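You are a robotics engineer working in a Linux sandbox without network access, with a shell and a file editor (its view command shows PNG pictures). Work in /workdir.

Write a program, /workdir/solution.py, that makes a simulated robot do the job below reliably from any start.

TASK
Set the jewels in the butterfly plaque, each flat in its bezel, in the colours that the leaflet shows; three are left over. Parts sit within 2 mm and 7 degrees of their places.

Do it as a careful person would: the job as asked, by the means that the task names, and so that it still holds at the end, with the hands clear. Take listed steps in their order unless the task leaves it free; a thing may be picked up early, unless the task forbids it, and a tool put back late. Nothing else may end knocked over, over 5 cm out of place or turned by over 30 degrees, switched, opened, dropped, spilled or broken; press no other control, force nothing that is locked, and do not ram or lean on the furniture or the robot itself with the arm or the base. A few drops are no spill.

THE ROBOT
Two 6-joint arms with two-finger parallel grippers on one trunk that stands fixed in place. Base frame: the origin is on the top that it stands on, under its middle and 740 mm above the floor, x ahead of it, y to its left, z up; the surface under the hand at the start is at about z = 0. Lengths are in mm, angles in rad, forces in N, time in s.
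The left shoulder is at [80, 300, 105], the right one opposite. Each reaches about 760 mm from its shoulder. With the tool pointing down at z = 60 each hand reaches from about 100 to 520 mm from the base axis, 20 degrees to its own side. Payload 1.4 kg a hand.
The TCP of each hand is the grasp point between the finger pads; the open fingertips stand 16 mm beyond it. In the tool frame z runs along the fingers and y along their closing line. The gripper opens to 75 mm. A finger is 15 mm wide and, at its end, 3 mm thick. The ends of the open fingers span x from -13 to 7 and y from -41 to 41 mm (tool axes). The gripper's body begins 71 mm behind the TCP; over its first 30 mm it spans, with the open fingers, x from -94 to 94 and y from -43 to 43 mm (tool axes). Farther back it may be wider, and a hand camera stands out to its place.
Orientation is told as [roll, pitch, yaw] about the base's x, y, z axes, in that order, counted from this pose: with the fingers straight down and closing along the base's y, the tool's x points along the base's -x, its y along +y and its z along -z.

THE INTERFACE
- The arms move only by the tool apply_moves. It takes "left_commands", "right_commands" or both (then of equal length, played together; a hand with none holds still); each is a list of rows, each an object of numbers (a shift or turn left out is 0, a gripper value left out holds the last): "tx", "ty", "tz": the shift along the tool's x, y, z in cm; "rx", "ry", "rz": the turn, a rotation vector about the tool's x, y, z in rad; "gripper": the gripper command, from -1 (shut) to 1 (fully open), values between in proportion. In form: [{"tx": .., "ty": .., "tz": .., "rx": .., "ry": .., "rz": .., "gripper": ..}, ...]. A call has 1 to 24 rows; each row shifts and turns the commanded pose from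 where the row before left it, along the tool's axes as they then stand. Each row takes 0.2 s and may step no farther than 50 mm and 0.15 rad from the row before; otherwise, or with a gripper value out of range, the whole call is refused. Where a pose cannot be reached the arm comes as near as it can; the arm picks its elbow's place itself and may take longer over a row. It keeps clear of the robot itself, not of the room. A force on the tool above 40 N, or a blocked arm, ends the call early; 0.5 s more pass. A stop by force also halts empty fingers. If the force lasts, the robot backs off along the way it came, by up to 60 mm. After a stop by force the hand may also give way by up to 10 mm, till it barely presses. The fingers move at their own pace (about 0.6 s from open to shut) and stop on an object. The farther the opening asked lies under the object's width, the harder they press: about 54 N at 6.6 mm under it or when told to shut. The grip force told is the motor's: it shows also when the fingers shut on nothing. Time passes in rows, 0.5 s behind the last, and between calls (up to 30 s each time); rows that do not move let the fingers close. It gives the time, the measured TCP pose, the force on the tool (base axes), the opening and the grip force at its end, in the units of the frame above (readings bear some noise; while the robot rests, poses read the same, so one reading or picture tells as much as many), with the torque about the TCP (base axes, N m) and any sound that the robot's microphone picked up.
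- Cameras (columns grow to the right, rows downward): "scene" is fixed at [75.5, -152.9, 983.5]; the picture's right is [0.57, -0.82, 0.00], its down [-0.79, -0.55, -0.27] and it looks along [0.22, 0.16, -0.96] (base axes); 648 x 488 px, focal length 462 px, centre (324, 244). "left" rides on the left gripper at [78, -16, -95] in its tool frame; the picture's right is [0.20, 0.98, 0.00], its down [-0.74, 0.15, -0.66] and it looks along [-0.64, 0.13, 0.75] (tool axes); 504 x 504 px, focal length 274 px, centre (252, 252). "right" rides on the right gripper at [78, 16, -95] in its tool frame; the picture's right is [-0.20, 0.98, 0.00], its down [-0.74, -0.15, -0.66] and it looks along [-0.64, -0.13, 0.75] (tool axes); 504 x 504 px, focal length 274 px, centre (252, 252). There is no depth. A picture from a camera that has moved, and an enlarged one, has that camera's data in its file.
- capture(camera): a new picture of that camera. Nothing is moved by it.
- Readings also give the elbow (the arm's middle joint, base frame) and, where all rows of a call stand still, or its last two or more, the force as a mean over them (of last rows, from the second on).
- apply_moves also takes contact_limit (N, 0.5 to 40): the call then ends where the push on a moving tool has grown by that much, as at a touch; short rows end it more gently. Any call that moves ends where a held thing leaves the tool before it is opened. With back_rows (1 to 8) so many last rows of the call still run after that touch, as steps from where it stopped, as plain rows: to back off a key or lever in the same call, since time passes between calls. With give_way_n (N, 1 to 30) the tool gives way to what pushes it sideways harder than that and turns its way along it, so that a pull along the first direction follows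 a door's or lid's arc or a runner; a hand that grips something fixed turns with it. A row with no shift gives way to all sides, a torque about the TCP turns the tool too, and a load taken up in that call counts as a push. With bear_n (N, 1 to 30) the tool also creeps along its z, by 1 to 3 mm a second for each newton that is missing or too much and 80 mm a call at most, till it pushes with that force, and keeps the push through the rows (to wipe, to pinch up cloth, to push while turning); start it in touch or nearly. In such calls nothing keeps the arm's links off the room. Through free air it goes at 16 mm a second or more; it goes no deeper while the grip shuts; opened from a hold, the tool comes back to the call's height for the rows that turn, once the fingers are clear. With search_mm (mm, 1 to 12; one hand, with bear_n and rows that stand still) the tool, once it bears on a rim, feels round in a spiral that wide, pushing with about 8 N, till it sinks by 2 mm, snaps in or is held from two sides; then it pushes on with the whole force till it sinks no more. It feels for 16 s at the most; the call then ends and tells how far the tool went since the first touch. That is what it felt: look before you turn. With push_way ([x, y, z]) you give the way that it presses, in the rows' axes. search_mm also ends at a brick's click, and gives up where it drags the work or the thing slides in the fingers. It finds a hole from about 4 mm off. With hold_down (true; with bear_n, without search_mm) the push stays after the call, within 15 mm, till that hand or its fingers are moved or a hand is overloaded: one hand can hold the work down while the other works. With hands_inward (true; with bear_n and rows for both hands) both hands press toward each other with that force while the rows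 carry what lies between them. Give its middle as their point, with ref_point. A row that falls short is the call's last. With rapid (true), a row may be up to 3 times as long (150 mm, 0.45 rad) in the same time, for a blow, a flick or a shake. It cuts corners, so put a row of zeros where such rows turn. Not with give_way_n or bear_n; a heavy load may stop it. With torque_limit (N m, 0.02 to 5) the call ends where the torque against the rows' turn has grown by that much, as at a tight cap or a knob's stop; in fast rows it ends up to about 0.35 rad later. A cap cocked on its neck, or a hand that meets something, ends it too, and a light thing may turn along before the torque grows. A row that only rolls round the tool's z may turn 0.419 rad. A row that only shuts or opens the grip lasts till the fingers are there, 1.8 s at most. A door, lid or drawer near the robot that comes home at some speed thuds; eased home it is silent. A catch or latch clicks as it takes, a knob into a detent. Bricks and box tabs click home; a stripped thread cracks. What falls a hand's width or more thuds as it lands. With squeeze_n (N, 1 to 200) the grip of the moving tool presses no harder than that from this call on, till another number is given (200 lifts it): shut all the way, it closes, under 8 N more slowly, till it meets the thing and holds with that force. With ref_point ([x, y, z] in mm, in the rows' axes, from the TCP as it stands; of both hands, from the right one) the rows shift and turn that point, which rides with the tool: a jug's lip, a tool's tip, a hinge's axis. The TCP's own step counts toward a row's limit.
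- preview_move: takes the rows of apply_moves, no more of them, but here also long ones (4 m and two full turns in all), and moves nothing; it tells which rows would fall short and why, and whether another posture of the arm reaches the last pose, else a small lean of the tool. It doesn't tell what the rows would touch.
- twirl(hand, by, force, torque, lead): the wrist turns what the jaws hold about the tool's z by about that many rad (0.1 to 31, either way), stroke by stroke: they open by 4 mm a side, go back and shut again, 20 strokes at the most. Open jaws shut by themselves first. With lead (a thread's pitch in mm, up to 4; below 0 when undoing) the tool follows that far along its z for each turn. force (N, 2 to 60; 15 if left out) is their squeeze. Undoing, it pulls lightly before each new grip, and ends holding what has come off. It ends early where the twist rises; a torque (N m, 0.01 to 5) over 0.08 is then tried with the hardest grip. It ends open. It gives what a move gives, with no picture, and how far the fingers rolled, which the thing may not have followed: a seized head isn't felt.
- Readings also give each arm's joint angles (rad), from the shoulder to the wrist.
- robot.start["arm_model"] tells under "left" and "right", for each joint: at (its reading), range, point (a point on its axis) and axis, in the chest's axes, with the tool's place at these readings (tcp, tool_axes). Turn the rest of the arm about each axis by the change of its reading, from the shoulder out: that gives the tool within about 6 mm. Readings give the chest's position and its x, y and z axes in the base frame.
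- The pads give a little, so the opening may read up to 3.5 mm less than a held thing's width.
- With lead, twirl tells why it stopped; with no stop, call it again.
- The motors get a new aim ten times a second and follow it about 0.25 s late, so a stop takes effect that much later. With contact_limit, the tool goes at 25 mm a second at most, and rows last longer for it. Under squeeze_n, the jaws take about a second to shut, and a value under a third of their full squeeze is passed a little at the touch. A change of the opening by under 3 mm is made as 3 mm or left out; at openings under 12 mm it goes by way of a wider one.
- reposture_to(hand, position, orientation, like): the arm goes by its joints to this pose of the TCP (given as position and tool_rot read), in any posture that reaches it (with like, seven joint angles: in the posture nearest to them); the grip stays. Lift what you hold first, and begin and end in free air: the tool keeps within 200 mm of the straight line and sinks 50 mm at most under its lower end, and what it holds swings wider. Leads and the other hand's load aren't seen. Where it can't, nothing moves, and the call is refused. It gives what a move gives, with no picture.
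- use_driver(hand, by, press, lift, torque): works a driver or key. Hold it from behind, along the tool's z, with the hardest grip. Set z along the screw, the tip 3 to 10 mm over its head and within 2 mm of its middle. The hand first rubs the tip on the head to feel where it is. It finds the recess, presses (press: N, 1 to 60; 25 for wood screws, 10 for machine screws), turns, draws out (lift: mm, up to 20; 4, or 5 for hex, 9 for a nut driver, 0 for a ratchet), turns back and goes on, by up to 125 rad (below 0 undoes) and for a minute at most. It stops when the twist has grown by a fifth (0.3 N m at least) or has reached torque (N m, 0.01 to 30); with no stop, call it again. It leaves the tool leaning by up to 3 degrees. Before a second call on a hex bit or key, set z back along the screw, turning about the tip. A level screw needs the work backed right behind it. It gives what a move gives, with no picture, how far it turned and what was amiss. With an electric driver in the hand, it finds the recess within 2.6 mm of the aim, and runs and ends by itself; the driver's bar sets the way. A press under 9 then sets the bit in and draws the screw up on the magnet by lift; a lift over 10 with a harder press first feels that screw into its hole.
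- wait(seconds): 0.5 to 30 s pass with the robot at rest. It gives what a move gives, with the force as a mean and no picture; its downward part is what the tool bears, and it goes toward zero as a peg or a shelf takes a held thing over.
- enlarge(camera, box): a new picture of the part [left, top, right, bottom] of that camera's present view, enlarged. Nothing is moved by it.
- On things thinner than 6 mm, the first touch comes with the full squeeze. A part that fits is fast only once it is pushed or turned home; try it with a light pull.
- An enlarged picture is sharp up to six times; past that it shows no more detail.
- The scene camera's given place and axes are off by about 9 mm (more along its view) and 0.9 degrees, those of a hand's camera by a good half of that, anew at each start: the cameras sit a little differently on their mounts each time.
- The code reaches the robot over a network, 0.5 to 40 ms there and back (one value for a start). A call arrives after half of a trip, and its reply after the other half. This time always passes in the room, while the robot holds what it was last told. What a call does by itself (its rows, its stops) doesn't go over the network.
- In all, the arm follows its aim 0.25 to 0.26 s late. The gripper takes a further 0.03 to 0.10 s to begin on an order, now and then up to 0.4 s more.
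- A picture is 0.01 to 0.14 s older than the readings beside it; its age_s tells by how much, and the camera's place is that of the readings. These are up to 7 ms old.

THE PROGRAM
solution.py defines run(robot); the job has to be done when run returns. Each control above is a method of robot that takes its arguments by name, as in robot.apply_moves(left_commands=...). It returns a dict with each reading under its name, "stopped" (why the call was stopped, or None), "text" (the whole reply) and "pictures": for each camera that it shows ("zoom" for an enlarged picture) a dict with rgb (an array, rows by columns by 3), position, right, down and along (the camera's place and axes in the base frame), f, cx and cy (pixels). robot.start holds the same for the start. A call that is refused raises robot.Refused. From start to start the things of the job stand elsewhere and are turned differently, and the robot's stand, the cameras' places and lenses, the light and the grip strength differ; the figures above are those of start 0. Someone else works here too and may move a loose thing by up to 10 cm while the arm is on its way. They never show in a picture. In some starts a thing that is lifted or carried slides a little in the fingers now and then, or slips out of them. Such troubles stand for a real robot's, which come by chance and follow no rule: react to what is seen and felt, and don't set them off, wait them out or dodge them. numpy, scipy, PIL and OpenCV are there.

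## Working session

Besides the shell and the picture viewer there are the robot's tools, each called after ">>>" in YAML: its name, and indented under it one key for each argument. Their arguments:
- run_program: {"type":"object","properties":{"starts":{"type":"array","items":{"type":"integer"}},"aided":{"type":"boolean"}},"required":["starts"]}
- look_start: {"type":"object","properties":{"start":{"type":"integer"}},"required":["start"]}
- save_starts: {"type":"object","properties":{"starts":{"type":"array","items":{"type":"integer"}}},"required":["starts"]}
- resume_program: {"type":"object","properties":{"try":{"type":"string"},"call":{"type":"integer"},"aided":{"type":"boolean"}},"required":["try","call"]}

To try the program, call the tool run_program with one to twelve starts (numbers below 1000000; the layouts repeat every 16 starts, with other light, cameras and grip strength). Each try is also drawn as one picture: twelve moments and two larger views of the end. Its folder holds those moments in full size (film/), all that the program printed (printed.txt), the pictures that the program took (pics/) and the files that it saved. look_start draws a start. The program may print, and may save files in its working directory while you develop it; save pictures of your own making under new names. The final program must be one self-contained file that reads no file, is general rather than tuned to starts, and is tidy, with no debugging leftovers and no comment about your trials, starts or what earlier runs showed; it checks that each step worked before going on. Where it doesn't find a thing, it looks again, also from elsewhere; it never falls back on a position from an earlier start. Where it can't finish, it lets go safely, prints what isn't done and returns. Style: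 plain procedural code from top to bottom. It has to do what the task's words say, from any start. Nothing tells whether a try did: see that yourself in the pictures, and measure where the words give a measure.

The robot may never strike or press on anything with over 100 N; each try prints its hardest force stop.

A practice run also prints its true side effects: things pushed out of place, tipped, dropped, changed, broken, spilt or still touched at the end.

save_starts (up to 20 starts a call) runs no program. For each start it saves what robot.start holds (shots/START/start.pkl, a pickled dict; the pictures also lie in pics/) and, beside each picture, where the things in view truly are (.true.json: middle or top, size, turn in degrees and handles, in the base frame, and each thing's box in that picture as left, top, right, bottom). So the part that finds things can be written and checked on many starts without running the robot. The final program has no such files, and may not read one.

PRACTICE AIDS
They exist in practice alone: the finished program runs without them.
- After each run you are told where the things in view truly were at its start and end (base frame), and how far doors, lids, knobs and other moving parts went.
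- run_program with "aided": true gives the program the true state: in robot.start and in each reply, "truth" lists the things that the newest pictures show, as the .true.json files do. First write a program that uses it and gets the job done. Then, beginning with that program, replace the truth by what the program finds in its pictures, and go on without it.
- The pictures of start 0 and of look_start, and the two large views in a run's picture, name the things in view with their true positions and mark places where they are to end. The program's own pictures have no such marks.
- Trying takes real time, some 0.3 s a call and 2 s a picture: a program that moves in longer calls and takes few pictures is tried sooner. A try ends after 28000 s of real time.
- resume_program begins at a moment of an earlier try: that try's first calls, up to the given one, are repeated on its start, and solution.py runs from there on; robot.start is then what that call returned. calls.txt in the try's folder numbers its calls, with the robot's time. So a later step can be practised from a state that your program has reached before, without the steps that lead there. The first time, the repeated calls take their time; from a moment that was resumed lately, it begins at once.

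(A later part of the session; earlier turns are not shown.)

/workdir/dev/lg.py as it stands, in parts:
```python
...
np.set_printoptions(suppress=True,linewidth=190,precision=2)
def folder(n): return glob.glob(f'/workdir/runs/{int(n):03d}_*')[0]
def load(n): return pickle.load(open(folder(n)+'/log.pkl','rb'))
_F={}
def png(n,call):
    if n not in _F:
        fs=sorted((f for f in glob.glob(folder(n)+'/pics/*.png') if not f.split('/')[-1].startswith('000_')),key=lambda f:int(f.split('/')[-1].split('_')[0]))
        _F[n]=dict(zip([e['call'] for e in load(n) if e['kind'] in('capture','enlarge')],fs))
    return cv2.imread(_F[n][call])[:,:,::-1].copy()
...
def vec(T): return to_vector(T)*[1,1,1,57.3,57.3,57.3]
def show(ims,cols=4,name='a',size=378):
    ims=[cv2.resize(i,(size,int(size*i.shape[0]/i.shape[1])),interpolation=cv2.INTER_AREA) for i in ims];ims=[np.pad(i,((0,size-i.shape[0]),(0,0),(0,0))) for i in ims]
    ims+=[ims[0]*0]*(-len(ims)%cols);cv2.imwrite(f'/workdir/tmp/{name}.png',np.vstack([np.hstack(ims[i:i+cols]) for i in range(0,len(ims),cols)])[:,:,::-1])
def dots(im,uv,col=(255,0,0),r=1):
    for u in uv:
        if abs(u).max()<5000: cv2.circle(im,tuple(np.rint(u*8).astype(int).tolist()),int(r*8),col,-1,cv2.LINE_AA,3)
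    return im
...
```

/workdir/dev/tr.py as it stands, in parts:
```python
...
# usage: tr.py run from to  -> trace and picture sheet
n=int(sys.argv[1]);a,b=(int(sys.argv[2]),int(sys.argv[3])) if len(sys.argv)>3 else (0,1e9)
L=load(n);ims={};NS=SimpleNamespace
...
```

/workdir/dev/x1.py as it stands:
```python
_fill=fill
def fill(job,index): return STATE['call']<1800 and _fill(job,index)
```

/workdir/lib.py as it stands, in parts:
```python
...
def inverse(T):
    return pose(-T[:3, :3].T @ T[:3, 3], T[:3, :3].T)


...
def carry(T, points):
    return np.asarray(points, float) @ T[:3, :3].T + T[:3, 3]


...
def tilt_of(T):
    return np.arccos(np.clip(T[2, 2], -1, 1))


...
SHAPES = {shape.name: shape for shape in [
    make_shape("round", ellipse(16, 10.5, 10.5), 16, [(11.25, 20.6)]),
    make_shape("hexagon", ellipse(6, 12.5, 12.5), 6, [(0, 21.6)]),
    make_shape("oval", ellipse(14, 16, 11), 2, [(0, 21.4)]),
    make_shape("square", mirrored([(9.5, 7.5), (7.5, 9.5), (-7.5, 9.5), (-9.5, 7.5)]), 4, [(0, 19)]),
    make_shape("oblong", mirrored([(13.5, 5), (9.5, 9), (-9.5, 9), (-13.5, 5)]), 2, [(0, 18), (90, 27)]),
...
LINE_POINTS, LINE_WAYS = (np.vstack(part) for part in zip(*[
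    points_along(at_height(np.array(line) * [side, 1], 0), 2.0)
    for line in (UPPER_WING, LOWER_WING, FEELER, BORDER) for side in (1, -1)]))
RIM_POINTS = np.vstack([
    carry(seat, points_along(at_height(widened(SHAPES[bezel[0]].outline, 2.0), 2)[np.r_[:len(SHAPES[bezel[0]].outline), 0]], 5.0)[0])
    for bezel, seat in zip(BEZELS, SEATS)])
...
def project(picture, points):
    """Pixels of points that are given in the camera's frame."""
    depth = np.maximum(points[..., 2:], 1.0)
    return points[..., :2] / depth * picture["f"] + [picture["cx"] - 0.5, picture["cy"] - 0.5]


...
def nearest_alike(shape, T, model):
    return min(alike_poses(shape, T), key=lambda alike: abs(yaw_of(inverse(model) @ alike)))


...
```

>>> run_program:
  starts: [16,17,18,20]

```text
start 16: the program ran to its end; ended at 1271 s after 2354 calls; force stops 0; side effects: bf gem is still touched; picture: runs/011_start16/film.png
truly, at the start (base frame, mm): butterfly plaque middle [329.0, 122.0, 12.0], turned -17.0 degrees; yellow round jewel middle [328.0, 346.0, 12.0], turned -22.0 degrees; red oblong jewel middle [195.0, -167.0, 12.0], turned 6.0 degrees; blue marquise jewel middle [267.0, -229.0, 12.0], turned 17.0 degrees; purple teardrop jewel middle [203.0, -235.0, 12.0], turned -10.0 degrees; pink round jewel middle [263.0, 360.0, 12.0], turned -38.0 degrees; teal hexagon jewel middle [261.0, -161.0, 12.0], turned 26.0 degrees; green oval jewel middle [342.0, 413.0, 12.0], turned 0.0 degrees; orange square jewel middle [278.0, 427.0, 12.0], turned -12.0 degrees; purple teardrop jewel middle [394.0, -148.0, 12.0], turned 28.0 degrees; teal hexagon jewel middle [399.0, -216.0, 12.0], turned 39.0 degrees; green oval jewel middle [392.0, 332.0, 12.0], turned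 -33.0 degrees; orange square jewel middle [327.0, -155.0, 12.0], turned 9.0 degrees; green teardrop jewel middle [335.0, -222.0, 12.0], turned 12.0 degrees; blue round jewel middle [407.0, 398.0, 12.0], turned -14.0 degrees; jewel tray middle [303.0, 386.0, 5.0], turned -102.0 degrees
truly, at the end (base frame, mm): butterfly plaque middle [329.0, 122.0, 12.0], turned -17.0 degrees; yellow round jewel middle [342.0, 166.0, 28.0], turned -107.0 degrees; red oblong jewel middle [331.0, 130.0, 28.0], turned 73.0 degrees; blue marquise jewel middle [317.0, 82.0, 28.0], turned 73.0 degrees; purple teardrop jewel middle [203.0, -235.0, 12.0], turned -10.0 degrees; pink round jewel middle [263.0, 360.0, 12.0], turned -38.0 degrees; teal hexagon jewel middle [239.0, 170.0, 28.0], turned 28.0 degrees; green oval jewel middle [342.0, 413.0, 12.0], turned 0.0 degrees; orange square jewel middle [278.0, 427.0, 12.0], turned -12.0 degrees; purple teardrop jewel middle [394.0, -148.0, 12.0], turned 28.0 degrees; pink round jewel middle [214.0, 441.0, 12.0], turned -9.0 degrees; teal hexagon jewel middle [310.0, -303.0, 101.0], turned 0.0 degrees; green oval jewel middle [392.0, 332.0, 12.0], turned -33.0 degrees; orange square jewel middle [327.0, -155.0, 12.0], turned 9.0 degrees; green teardrop jewel middle [335.0, -222.0, 12.0], turned 12.0 degrees; pink oval jewel middle [199.0, 375.0, 12.0], turned -23.0 degrees
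hexagon: the jewel does not sink into its bezel
hexagon: the jewel does not sink into its bezel
hexagon: the jewel does not sink into its bezel
hexagon: the jewel does not sink into its bezel
hexagon: the jewel does not sink into its bezel
hexagon: the jewel does not sink into its bezel
hexagon: the jewel does not sink into its bezel
hexagon: the jewel does not sink into its bezel
hexagon: the jewel does not sink into its bezel
hexagon: the jewel does not sink into its bezel
hexagon: the jewel does not sink into its bezel
not done 4
round: the jewel does not sink into its bezel
round: the jewel does not sink into its bezel
round: the jewel does not sink into its bezel
round: the jewel does not sink into its bezel
round: the jewel does not sink into its bezel
round: the jewel does not sink into its bezel
round: the jewel does not sink into its bezel
round: the jewel does not sink into its bezel
round: the jewel does not sink into its bezel
round: the jewel does not sink into its bezel
round: the jewel does not sink into its bezel
round: the jewel does not sink into its bezel
not done 5
not done 6
not done 7
not done 8
not done 9
not done 10
not done 11
not done 12
calls 2354 robot time 1270.9 real 2754 cpu 176

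start 17: the program ran to its end; ended at 459 s after 452 calls; force stops 0; side effects: none; picture: runs/011_start17/film.png
truly, at the start (base frame, mm): butterfly plaque middle [336.0, 9.0, 12.0], turned 85.0 degrees; yellow round jewel middle [372.0, 282.0, 12.0], turned -1.0 degrees; red oblong jewel middle [191.0, -295.0, 12.0], turned 21.0 degrees; blue marquise jewel middle [277.0, -336.0, 12.0], turned 31.0 degrees; purple teardrop jewel middle [216.0, -359.0, 12.0], turned 4.0 degrees; pink round jewel middle [307.0, 272.0, 12.0], turned -17.0 degrees; teal hexagon jewel middle [253.0, -272.0, 12.0], turned 40.0 degrees; green oval jewel middle [362.0, 349.0, 12.0], turned 20.0 degrees; orange square jewel middle [297.0, 339.0, 12.0], turned 9.0 degrees; purple teardrop jewel middle [379.0, -226.0, 12.0], turned 42.0 degrees; pink round jewel middle [231.0, 330.0, 12.0], turned 12.0 degrees; teal hexagon jewel middle [401.0, -291.0, 12.0], turned 54.0 degrees; green oval jewel middle [437.0, 291.0, 12.0], turned -12.0 degrees; orange square jewel middle [316.0, -250.0, 12.0], turned 24.0 degrees; blue round jewel middle [427.0, 359.0, 12.0], turned 7.0 degrees; jewel tray middle [334.0, 310.0, 5.0], turned -82.0 degrees
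truly, at the end (base frame, mm): butterfly plaque middle [336.0, 9.0, 12.0], turned 85.0 degrees; yellow round jewel middle [289.0, 13.0, 28.0], turned -50.0 degrees; red oblong jewel middle [327.0, 10.0, 28.0], turned 175.0 degrees; blue marquise jewel middle [378.0, 6.0, 28.0], turned -5.0 degrees; purple teardrop jewel middle [311.0, 60.0, 28.0], turned -63.0 degrees; pink round jewel middle [277.0, 106.0, 28.0], turned -50.0 degrees; teal hexagon jewel middle [307.0, -89.0, 28.0], turned 70.0 degrees; green oval jewel middle [364.0, -38.0, 28.0], turned -55.0 degrees; orange square jewel middle [404.0, 84.0, 28.0], turned -45.0 degrees; purple teardrop jewel middle [302.0, -37.0, 28.0], turned 53.0 degrees; pink round jewel middle [262.0, -77.0, 28.0], turned -27.0 degrees; teal hexagon jewel middle [324.0, 110.0, 28.0], turned 100.0 degrees; green oval jewel middle [371.0, 50.0, 28.0], turned 45.0 degrees; orange square jewel middle [390.0, -77.0, 28.0], turned 35.0 degrees; green teardrop jewel middle [340.0, -313.0, 12.0], turned 26.0 degrees; jewel tray middle [296.0, -293.0, 5.0], turned -70.0 degrees
calls 452 robot time 458.6 real 709 cpu 58

start 18: the program ran to its end; ended at 506 s after 477 calls; force stops 0; side effects: none; picture: runs/011_start18/film.png
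truly, at the start (base frame, mm): butterfly plaque middle [225.0, 43.0, 12.0], turned -179.0 degrees; yellow round jewel middle [391.0, 267.0, 12.0], turned 0.0 degrees; red oblong jewel middle [208.0, -151.0, 12.0], turned -7.0 degrees; blue marquise jewel middle [264.0, -228.0, 12.0], turned 3.0 degrees; purple teardrop jewel middle [200.0, -219.0, 12.0], turned -24.0 degrees; pink round jewel middle [326.0, 256.0, 12.0], turned -16.0 degrees; teal hexagon jewel middle [273.0, -161.0, 12.0], turned 12.0 degrees; green oval jewel middle [380.0, 334.0, 12.0], turned 21.0 degrees; orange square jewel middle [314.0, 323.0, 12.0], turned 10.0 degrees; purple teardrop jewel middle [406.0, -179.0, 12.0], turned 14.0 degrees; pink round jewel middle [249.0, 312.0, 12.0], turned 13.0 degrees; teal hexagon jewel middle [394.0, -246.0, 12.0], turned 26.0 degrees; green oval jewel middle [456.0, 278.0, 12.0], turned -11.0 degrees; orange square jewel middle [339.0, -170.0, 12.0], turned -4.0 degrees; jewel tray middle [353.0, 295.0, 5.0], turned -80.0 degrees; blue round jewel middle [445.0, 345.0, 12.0], turned 8.0 degrees
truly, at the end (base frame, mm): butterfly plaque middle [225.0, 43.0, 12.0], turned -179.0 degrees; yellow round jewel middle [227.0, -3.0, 28.0], turned -44.0 degrees; red oblong jewel middle [225.0, 35.0, 28.0], turned 91.0 degrees; blue marquise jewel middle [224.0, 85.0, 28.0], turned 91.0 degrees; purple teardrop jewel middle [274.0, 15.0, 28.0], turned 150.0 degrees; pink round jewel middle [134.0, -25.0, 28.0], turned -111.0 degrees; teal hexagon jewel middle [326.0, 25.0, 28.0], turned 46.0 degrees; green oval jewel middle [269.0, 77.0, 28.0], turned 41.0 degrees; orange square jewel middle [305.0, 107.0, 28.0], turned -49.0 degrees; purple teardrop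 jewel middle [178.0, 13.0, 28.0], turned 33.0 degrees; pink round jewel middle [318.0, -21.0, 28.0], turned -66.0 degrees; teal hexagon jewel middle [125.0, 21.0, 28.0], turned 136.0 degrees; green oval jewel middle [180.0, 74.0, 28.0], turned -39.0 degrees; orange square jewel middle [143.0, 103.0, 28.0], turned 142.0 degrees; green teardrop jewel middle [331.0, -237.0, 12.0], turned -2.0 degrees; jewel tray middle [353.0, 295.0, 5.0], turned -80.0 degrees
calls 477 robot time 506.3 real 789 cpu 66

start 20: the program ran to its end; ended at 516 s after 482 calls; force stops 0; side effects: none; picture: runs/011_start20/film.png
truly, at the start (base frame, mm): butterfly plaque middle [297.0, 0.0, 12.0], turned -14.0 degrees; yellow round jewel middle [343.0, 266.0, 12.0], turned 8.0 degrees; red oblong jewel middle [207.0, -210.0, 12.0], turned -11.0 degrees; blue marquise jewel middle [257.0, -290.0, 12.0], turned -1.0 degrees; purple teardrop jewel middle [194.0, -277.0, 12.0], turned -28.0 degrees; pink round jewel middle [280.0, 247.0, 12.0], turned -8.0 degrees; teal hexagon jewel middle [271.0, -224.0, 12.0], turned 8.0 degrees; green oval jewel middle [324.0, 331.0, 12.0], turned 29.0 degrees; orange square jewel middle [260.0, 312.0, 12.0], turned 18.0 degrees; purple teardrop jewel middle [402.0, -251.0, 12.0], turned 10.0 degrees; pink round jewel middle [197.0, 292.0, 12.0], turned 20.0 degrees; teal hexagon jewel middle [386.0, -318.0, 12.0], turned 22.0 degrees; green oval jewel middle [407.0, 285.0, 12.0], turned -4.0 degrees; orange square jewel middle [336.0, -237.0, 12.0], turned -8.0 degrees; blue round jewel middle [387.0, 350.0, 12.0], turned 16.0 degrees; green teardrop jewel middle [324.0, -304.0, 12.0], turned -6.0 degrees
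truly, at the end (base frame, mm): butterfly plaque middle [297.0, 0.0, 12.0], turned -14.0 degrees; yellow round jewel middle [308.0, 45.0, 28.0], turned -58.0 degrees; red oblong jewel middle [299.0, 8.0, 28.0], turned 77.0 degrees; blue marquise jewel middle [287.0, -40.0, 28.0], turned 77.0 degrees; purple teardrop jewel middle [257.0, 40.0, 28.0], turned -45.0 degrees; pink round jewel middle [223.0, 86.0, 28.0], turned -59.0 degrees; teal hexagon jewel middle [205.0, 43.0, 28.0], turned 32.0 degrees; green oval jewel middle [248.0, -21.0, 28.0], turned 26.0 degrees; orange square jewel middle [204.0, -41.0, 28.0], turned -64.0 degrees; purple teardrop jewel middle [351.0, 17.0, 28.0], turned -162.0 degrees; pink round jewel middle [403.0, 43.0, 28.0], turned 9.0 degrees; teal hexagon jewel middle [399.0, -4.0, 28.0], turned -59.0 degrees; green oval jewel middle [333.0, -41.0, 28.0], turned -53.0 degrees; orange square jewel middle [362.0, -79.0, 28.0], turned 37.0 degrees; green teardrop jewel middle [324.0, -304.0, 12.0], turned -6.0 degrees; jewel tray middle [302.0, 289.0, 5.0], turned -73.0 degrees
calls 482 robot time 516.0 real 803 cpu 70
```

```bash
cd /workdir
cp solution.py tmp/sol_011.py; cd dev; python3 - <<'E'
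import re
s=open('lg.py').read()
s=s.replace("def folder(n): return glob.glob(f'/workdir/runs/{int(n):03d}_*')[0]","def folder(n):\n    r,_,st=str(n).partition('/');return glob.glob(f'/workdir/runs/{int(r):03d}_start{st or \"*\"}')[0]")
s=s.replace("def load(n): return pickle.load(open(folder(n)+'/log.pkl','rb'))","import functools\n@functools.cache\ndef load(n): return pickle.load(open(folder(n)+'/log.pkl','rb'))")
open('lg.py','w').write(s)
s=open('tr.py').read();s=s.replace("n=int(sys.argv[1])","n=sys.argv[1]");open('tr.py','w').write(s)
E
python3 - <<'E'
from lg import *
for e in load('11/16'):
    if e['kind'] in('fill','pick','set_in_bezel','set_down') and e['call']<500: print(e['call'],e['kind'],e.get('error',''))
E
```

```text
49 fill 
49 pick 
61 set_in_bezel 
83 fill 
83 pick 
104 set_in_bezel 
123 fill 
123 pick 
134 set_in_bezel 
150 fill 
150 pick 
167 set_in_bezel 
184 fill 
184 pick 
197 set_in_bezel the jewel does not sink into its bezel
294 set_in_bezel the jewel does not sink into its bezel
390 set_in_bezel the jewel does not sink into its bezel
479 set_in_bezel the jewel does not sink into its bezel
```

```bash
cd /workdir/dev; python3 tr.py 11/16 184 240 | cut -c1-150; python3 - <<'E'
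from lg import *
L=load('11/16');ims=[]
for e in L:
    if e['kind']=='track_plaque' and 205<e['call']<230:
        p=e['args'][0];im=png('11/16',p['call']);X=e['result']
        if X is not None: dots(im,project(p,carry(X,LINE_POINTS[::2])),(255,0,0),.7);dots(im,project(p,carry(X,RIM_POINTS)),(0,0,255),.7)
        ims.append(im)
show(ims[:3],3,'b',504)
E
```

```text
184     jewel hexagon 0.80 [0.1, -0.4, 1.0, 0.1, -0.1, -0.1]
184     off [ 0.1 -0.4  1.   0.1 -0.1 -0.1] [0.4 0.9 1. ]
184 FILL False 
184 PICK  
184 fingers 75.0 -> 74.8 
185   move l [236.6 179.8  68. ] err [-0.3 -0.2 -0.6] [-0.  -0.  -0.1] droop [ 2. -1. -3.  2. -1.  1.] F [ 0. -0. -0.]
186   move l [241.7 471.7 100. ] err [-0.9  1.1 -0.2] [-0.  -0.   0.3] droop [ 1. -1. -3.  2. -1.  1.] F [-1. -1. -2.]
187   move r [ 399.  -207.6   68. ] err [-0.6 -1.6  1.8] [-0.2 -0.1  0. ] droop [ 2. -3. -1. -0. -0. -1.] F [ 1. -1. -0.]
188 identify right [ 399. -208.   14.] -171 ('hexagon', array([ 399., -208.,   40.]))
189     jewel round 0.21 [-3.4, -0.7, 2.8, 1.0, -1.0, -1.1]
189     jewel hexagon 0.65 [1.3, -0.6, -2.3, 0.1, 0.2, -8.6]
189     jewel square 0.20 [-1.7, 0.6, -0.2, 4.1, 0.5, -3.7]
189 fingers 37.6 -> 37.8 
190   move r [ 399.4 -208.3   27.2] err [-0.   0.6  2.6] [ 0.1 -0.   0.1] droop [ 1. -3.  2. -4. -0. -2.] F [-0. -0.  1.]
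191   move r [ 399.4 -208.3   27.2] err [-1.   0.3  0.9] [-0.1 -0.  -0. ] droop [ 1.  5.  1. -4.  0. -1.] F [1. 0. 0.]
192   move r [ 399.4 -208.3    9.2] err [-0.1 -0.3 -1.3] [ 0.1  0.1 -0.2] droop [ 2.  4.  1. -4. -1. -1.] F [-0.  0.  0.]
194     jewel hexagon 0.63 [-0.3, -0.5, 0.4, -0.3, 0.2, -0.5]
194 fingers 0 -> 20.8 
195   move r [ 398.3 -208.6   20.8] err [-0.  -0.2 -2.5] [ 0.1  0.2 -0.1] droop [ 2.  2.  0. -4. -1. -1.] F [ 0. -1. -1.]
196     held [-0.7 -0.5 -4.2 -0.4 27.9 -0.4]
197     jewel hexagon 0.58 [1.3, -0.5, 3.4, -0.3, 0.4, -0.5]
197 SET_IN_BEZEL  the jewel does not sink into its bezel
197   move r [ 398.3 -208.8   68. ] err [ 0.3  0.2 -1.2] [ 0.1  0.1 -0. ] droop [ 2.  1.  1. -3. -1. -1.] F [ 1. -1. -0.]
198   move r [428.4 121.8  68. ] err [-1.9 -0.7 -3.9] [0.1 0.4 0. ] droop [  0.   6. -18.   5.  -0.  -0.] F [0. 0. 0.]
200     plaque [-0.3  0.3 -0.1 -0.1 -0.1 -0.1] 
200     held [-0.9 -0.5 -4.1 -0.6 28.5 -0.5]
201     jewel hexagon 0.60 [-0.2, -0.0, -0.0, -0.2, 0.6, -0.1]
201   move r [428.2 122.2  42.1] err [ 0.9 -0.2  0.6] [-0.3 -0.2 -0.3] droop [  1.   7. -19.   7.   1.   1.] F [2. 2. 0.]
202   move r [428.2 122.2  30.6] err [-0.   1.9  2. ] [ 0.  -0.4  0.1] droop [  0.   8. -19.   8.   1.   1.] F [0. 2. 0.]
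203   move r [428.2 122.2  30.6] err [-0.4 -0.6 -0.8] [0.1 0.3 0.2] droop [  1.   4. -14.   5.   1.   0.] F [ 0.  0. -0.]
205     plaque [ 0.1 -0.1  0.  -0.  -0.  -0.2] 
205     held [-0.9 -0.5 -4.1 -0.6 28.5 -0.5]
206     jewel hexagon 0.58 [-0.0, -0.0, -0.0, 0.0, 0.1, -0.0]
206     off [0.  1.  5.7 0.  0.3 0.3] [1.  5.6 5.7]
206   move r [428.5 121.5  22.1] err [0.4 1.  5.1] [-0.1 -0.4  0. ] droop [  1.   4. -14.   5.   1.   0.] F [0. 1. 1.]
208     plaque [ 0.2  0.1  0.2  0.  -0.1 -0.2] 
208     held [-0.9 -0.5 -4.1 -0.5 28.5 -0.5]
209     jewel hexagon 0.57 [0.0, 0.0, -0.0, 0.1, -0.0, 0.0]
209     off [ 1.1  0.5  2.8  0.  -0.4  0. ] [1.2 2.7 2.9]
209   move r [428.6 121.6  22.4] err [1.1 0.7 4. ] [-0.1 -0.3 -0.1] droop [  1.   4. -14.   5.   1.   0.] F [-2. -2.  1.]
211     plaque [ 0.7 -0.2 -0.4 -0.1 -0.  -0.2] 
211     held [-0.9 -0.5 -4.1 -0.5 28.5 -0.5]
212     jewel hexagon 0.57 [-0.0, -0.0, 0.0, -0.0, 0.0, -0.0]
212     off [ 1.5  0.3  2.8  0.  -0.5 -0.1] [1.6 2.7 2.9]
212   move r [429.  121.3  21.7] err [0.5 1.4 4.9] [-0.  -0.6 -0.1] droop [  1.   4. -14.   5.   1.   0.] F [0. 0. 4.]
214     plaque [ 0.4 -0.2 -0.2  0.  -0.  -0.1] 
214     held [-0.9 -0.5 -4.1 -0.5 28.6 -0.5]
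215     jewel hexagon 0.56 [-0.0, 0.0, 0.0, 0.0, 0.0, 0.0]
215     off [ 1.5  0.3  2.8  0.  -0.4 -0.1] [1.6 2.7 2.9]
215   move r [428.8 121.5  30.4] err [-0.3  0.4 -2.7] [ 0.1  0.3 -0.2] droop [  1.   2. -11.   3.   1.   1.] F [1. 0. 0.]
216   move r [428.8 121.5  30.4] err [-0.1  0.5 -2.2] [ 0.1  0.1 -0.1] droop [  1.   1. -11.   4.  -0.   2.] F [2. 3. 0.]
217   move r [428.8 121.5  30.4] err [ 0.1  0.3 -2.3] [ 0.1  0.2 -0.2] droop [  1. -21.  -3.   3.  -1.   8.] F [ 0. -0. -0.]
218   move r [428.8 121.5  30.4] err [1.2 0.4 7.1] [-0.1 -0.7  0.6] droop [  1. -17.  -3.   3.  -2.   5.] F [1. 1. 0.]
219   move r [428.8 121.5  30.4] err [-0.1 -0.7  4.2] [-0.3 -0.2  0.4] droop [  0. -14.  -4.   2.  -1.   3.] F [-0.  0.  0.]
221     plaque [ 0.1  0.3  0.  -0.  -0.  -0.1] 
221     held [-0.9 -0.5 -4.1 -0.6 28.6 -0.4]
222     jewel hexagon 0.59 [0.0, -0.0, -0.0, -0.1, -0.0, 0.0]
222     off [-1.1 -0.8 10.5 -0.5 -0.3  0.3] [ 1.4 10.3 10.6]
222   move r [428.6 122.1  30.6] err [-1.2 -0.3  4.4] [-0.1 -0.3  0.3] droop [-1. -9. -8.  2. -1.  2.] F [-2. -2. -0.]
223   move r [428.6 122.1  30.6] err [ 0.1 -1.3  4.5] [-0.2 -0.3 -0.1] droop [ -1.  -5. -11.   2.   0.   2.] F [ 0. -2. -1.]
224   move r [428.6 122.1  30.6] err [-0.9 -0.1  3.5] [-0.  -0.2  0.1] droop [ -1.  -2. -11.   2.   0.   2.] F [-1. -1. -0.]
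225   move r [428.6 122.1  30.6] err [1.8 1.3 2.2] [-0.2 -0.4  0. ] droop [-1. -3. -8.  2.  2.  2.] F [-2. -2. -0.]
226   move r [428.6 122.1  30.6] err [ 0.6 -0.  -0.9] [ 0.1 -0.2  0. ] droop [ -1.  -1. -11.   6.   1.   1.] F [-1.  0. -1.]
228     plaque [ 0.4 -0.   0.3  0.1 -0.  -0.1] 
228     off [ 0.6  0.2  5.   0.1 -0.1  0.1] [0.7 5.  5.1]
228   move r [428.8 121.6  22.5] err [0.8 1.6 4.8] [ 0.1 -0.4 -0. ] droop [ -1.  -1. -11.   6.   1.   1.] F [1. 2. 2.]
230     plaque [ 0.3  0.1  0.3  0.1 -0.  -0.1] 
230     held [-1.  -0.5 -4.1 -0.5 28.6 -0.5]
231     jewel hexagon 0.59 [-0.0, 0.0, 0.0, 0.1, 0.0, -0.0]
231     off [ 1.7  0.1  2.8  0.2 -0.3 -0. ] [1.7 2.8 2.9]
231   move r [428.8 121.8  22.4] err [0.7 1.7 4.6] [ 0.1 -0.4  0.1] droop [ -1.  -1. -11.   6.   1.   1.] F [ 0.  0. -0.]
233     plaque [ 0.1  0.  -0.  -0.1 -0.1  0. ] 
233     held [-0.9 -0.5 -4.1 -0.5 28.6 -0.5]
234     jewel hexagon 0.58 [0.0, -0.0, -0.0, -0.0, -0.0, 0.0]
234     off [ 1.7  0.   2.8  0.1 -0.5 -0. ] [1.7 2.7 2.9]
234   move r [428.6 122.   22.2] err [0.2 1.8 4.5] [ 0.1 -0.5 -0.1] droop [ -1.  -1. -11.   6.   1.   1.] F [0. 0. 2.]
236     plaque [-0.5  0.2 -0.2 -0.1 -0.  -0. ] 
236     held [-0.9 -0.5 -4.1 -0.4 28.5 -0.5]
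237     jewel hexagon 0.58 [-0.0, 0.0, 0.0, 0.0, -0.0, 0.0]
237     off [ 1.8 -0.   2.8  0.1 -0.6  0.1] [1.8 2.7 3. ]
237   move r [428.  122.3  30.4] err [0.3 0.4 0.5] [ 0.3 -0.3 -0. ] droop [ -0.  -0. -12.   7.  -2.   1.] F [-0. -0. -0.]
239     plaque [-0.2  0.1  0.1 -0.  -0.   0. ] 
239     held [-1.  -0.5 -4.1 -0.6 28.6 -0.5]
240     jewel hexagon 0.56 [-0.0, -0.0, -0.0, -0.1, 0.1, -0.1]
240     off [ 0.5  0.1  6.7  0.  -0.2 -0. ] [0.5 6.7 6.8]
240   move r [428.3 122.2  22.2] err [-0.2  0.9  4.1] [-0.1 -0.2  0.2] droop [ -0.  -0. -12.   7.  -2.   1.] F [-0. -1.  3.]
```

```bash
cd /workdir/dev; cat > st.py <<'E'
from lg import *
import collections
D=collections.defaultdict(list);Hh=collections.defaultdict(list);S=collections.defaultdict(list)
for n in sys.argv[1:]:
    L=load(n);line=[]
    for i,e in enumerate(L):
        if e['kind']=='set_in_bezel' and 'end' in e:
            M=[x for x in L[i:] if x['kind']=='misplacement' and x['call']<=e['end']];m=M[-1];sh=SHAPES[m['args'][0]]
            D[sh.name].append(vec(inverse(nearest_alike(sh,m['args'][2],m['args'][1]))@m['args'][1]))
            g=e['args'][1]['grip']['hand'];line.append('%s:%d(%d,p%.0f,z%.1f)'%(sh.name[:3],e['end']-e['call'],len(M)-1,np.degrees(tilt_of(g)),g[2,3]))
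            F=[x for x in L[i:] if x['kind']=='find_jewel' and x['call']<=e['end']];S[sh.name]+=[x['result'][0] for x in F]
    print(n,*line)
for k,v in D.items(): v=np.array(v);print(k,len(v),v.mean(0),v.std(0),'score',np.percentile(S[k],[0,5,50]))
E
python3 st.py 11/16 11/17 11/18 11/20
```

```text
11/16 mar:22(3,p14,z8.8) obl:19(3,p13,z5.9) rou:16(2,p0,z5.1) hex:17(2,p13,z3.9)
11/17 mar:15(2,p8,z4.3) obl:16(2,p8,z6.5) rou:17(2,p1,z4.6) hex:15(2,p1,z6.5) hex:17(3,p13,z7.0) rou:17(2,p1,z5.7) rou:17(2,p1,z4.4) tea:18(2,p0,z6.3) tea:20(3,p1,z5.0) squ:18(2,p7,z5.6) squ:23(4,p1,z4.0) ova:23(3,p7,z5.7) ova:19(3,p1,z4.8)
11/18 mar:16(2,p7,z7.8) obl:15(2,p0,z4.2) rou:19(3,p1,z5.7) hex:19(4,p6,z5.4) hex:17(3,p0,z5.3) rou:18(3,p6,z5.9) rou:18(2,p1,z5.5) tea:18(2,p1,z5.2) tea:19(3,p13,z6.6) squ:21(3,p1,z6.3) squ:20(4,p1,z5.4) ova:18(3,p0,z3.2) ova:16(2,p1,z3.9)
11/20 mar:17(3,p1,z4.7) obl:15(2,p1,z6.5) rou:17(2,p1,z4.0) hex:18(3,p1,z5.4) hex:18(3,p1,z3.8) rou:15(2,p1,z5.9) rou:22(4,p1,z4.8) tea:16(2,p0,z5.0) tea:15(2,p1,z4.2) squ:21(4,p0,z6.3) squ:15(2,p1,z5.8) ova:20(4,p0,z4.7) ova:23(4,p6,z5.8)
marquise 4 [ 0.35  0.12  0.52  0.03  0.16 -0.01] [0.21 0.29 0.1  0.12 0.1  0.08] score [0.45 0.46 0.55]
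oblong 4 [-0.08  0.22  0.87  0.   -0.05  0.  ] [0.07 0.27 0.11 0.21 0.14 0.11] score [0.48 0.51 0.64]
round 10 [-0.07 -0.26  0.89  0.1  -0.22 -0.06] [0.32 0.17 0.23 0.09 0.1  0.15] score [0.38 0.38 0.47]
hexagon 7 [ 0.1  -0.19  0.86 -0.2  -0.1  -0.11] [0.25 0.32 0.07 0.14 0.03 0.14] score [0.61 0.61 0.69]
teardrop 6 [-0.04 -0.02  0.82 -0.13  0.18  0.03] [0.39 0.22 0.24 0.14 0.1  0.15] score [0.41 0.45 0.5 ]
square 6 [-0.13 -0.01  0.75  0.09 -0.1  -0.02] [0.33 0.3  0.14 0.35 0.09 0.08] score [0.43 0.48 0.6 ]
oval 6 [ 0.16 -0.04  0.84 -0.04 -0.05 -0.02] [0.35 0.22 0.16 0.09 0.08 0.06] score [0.44 0.44 0.49]
```

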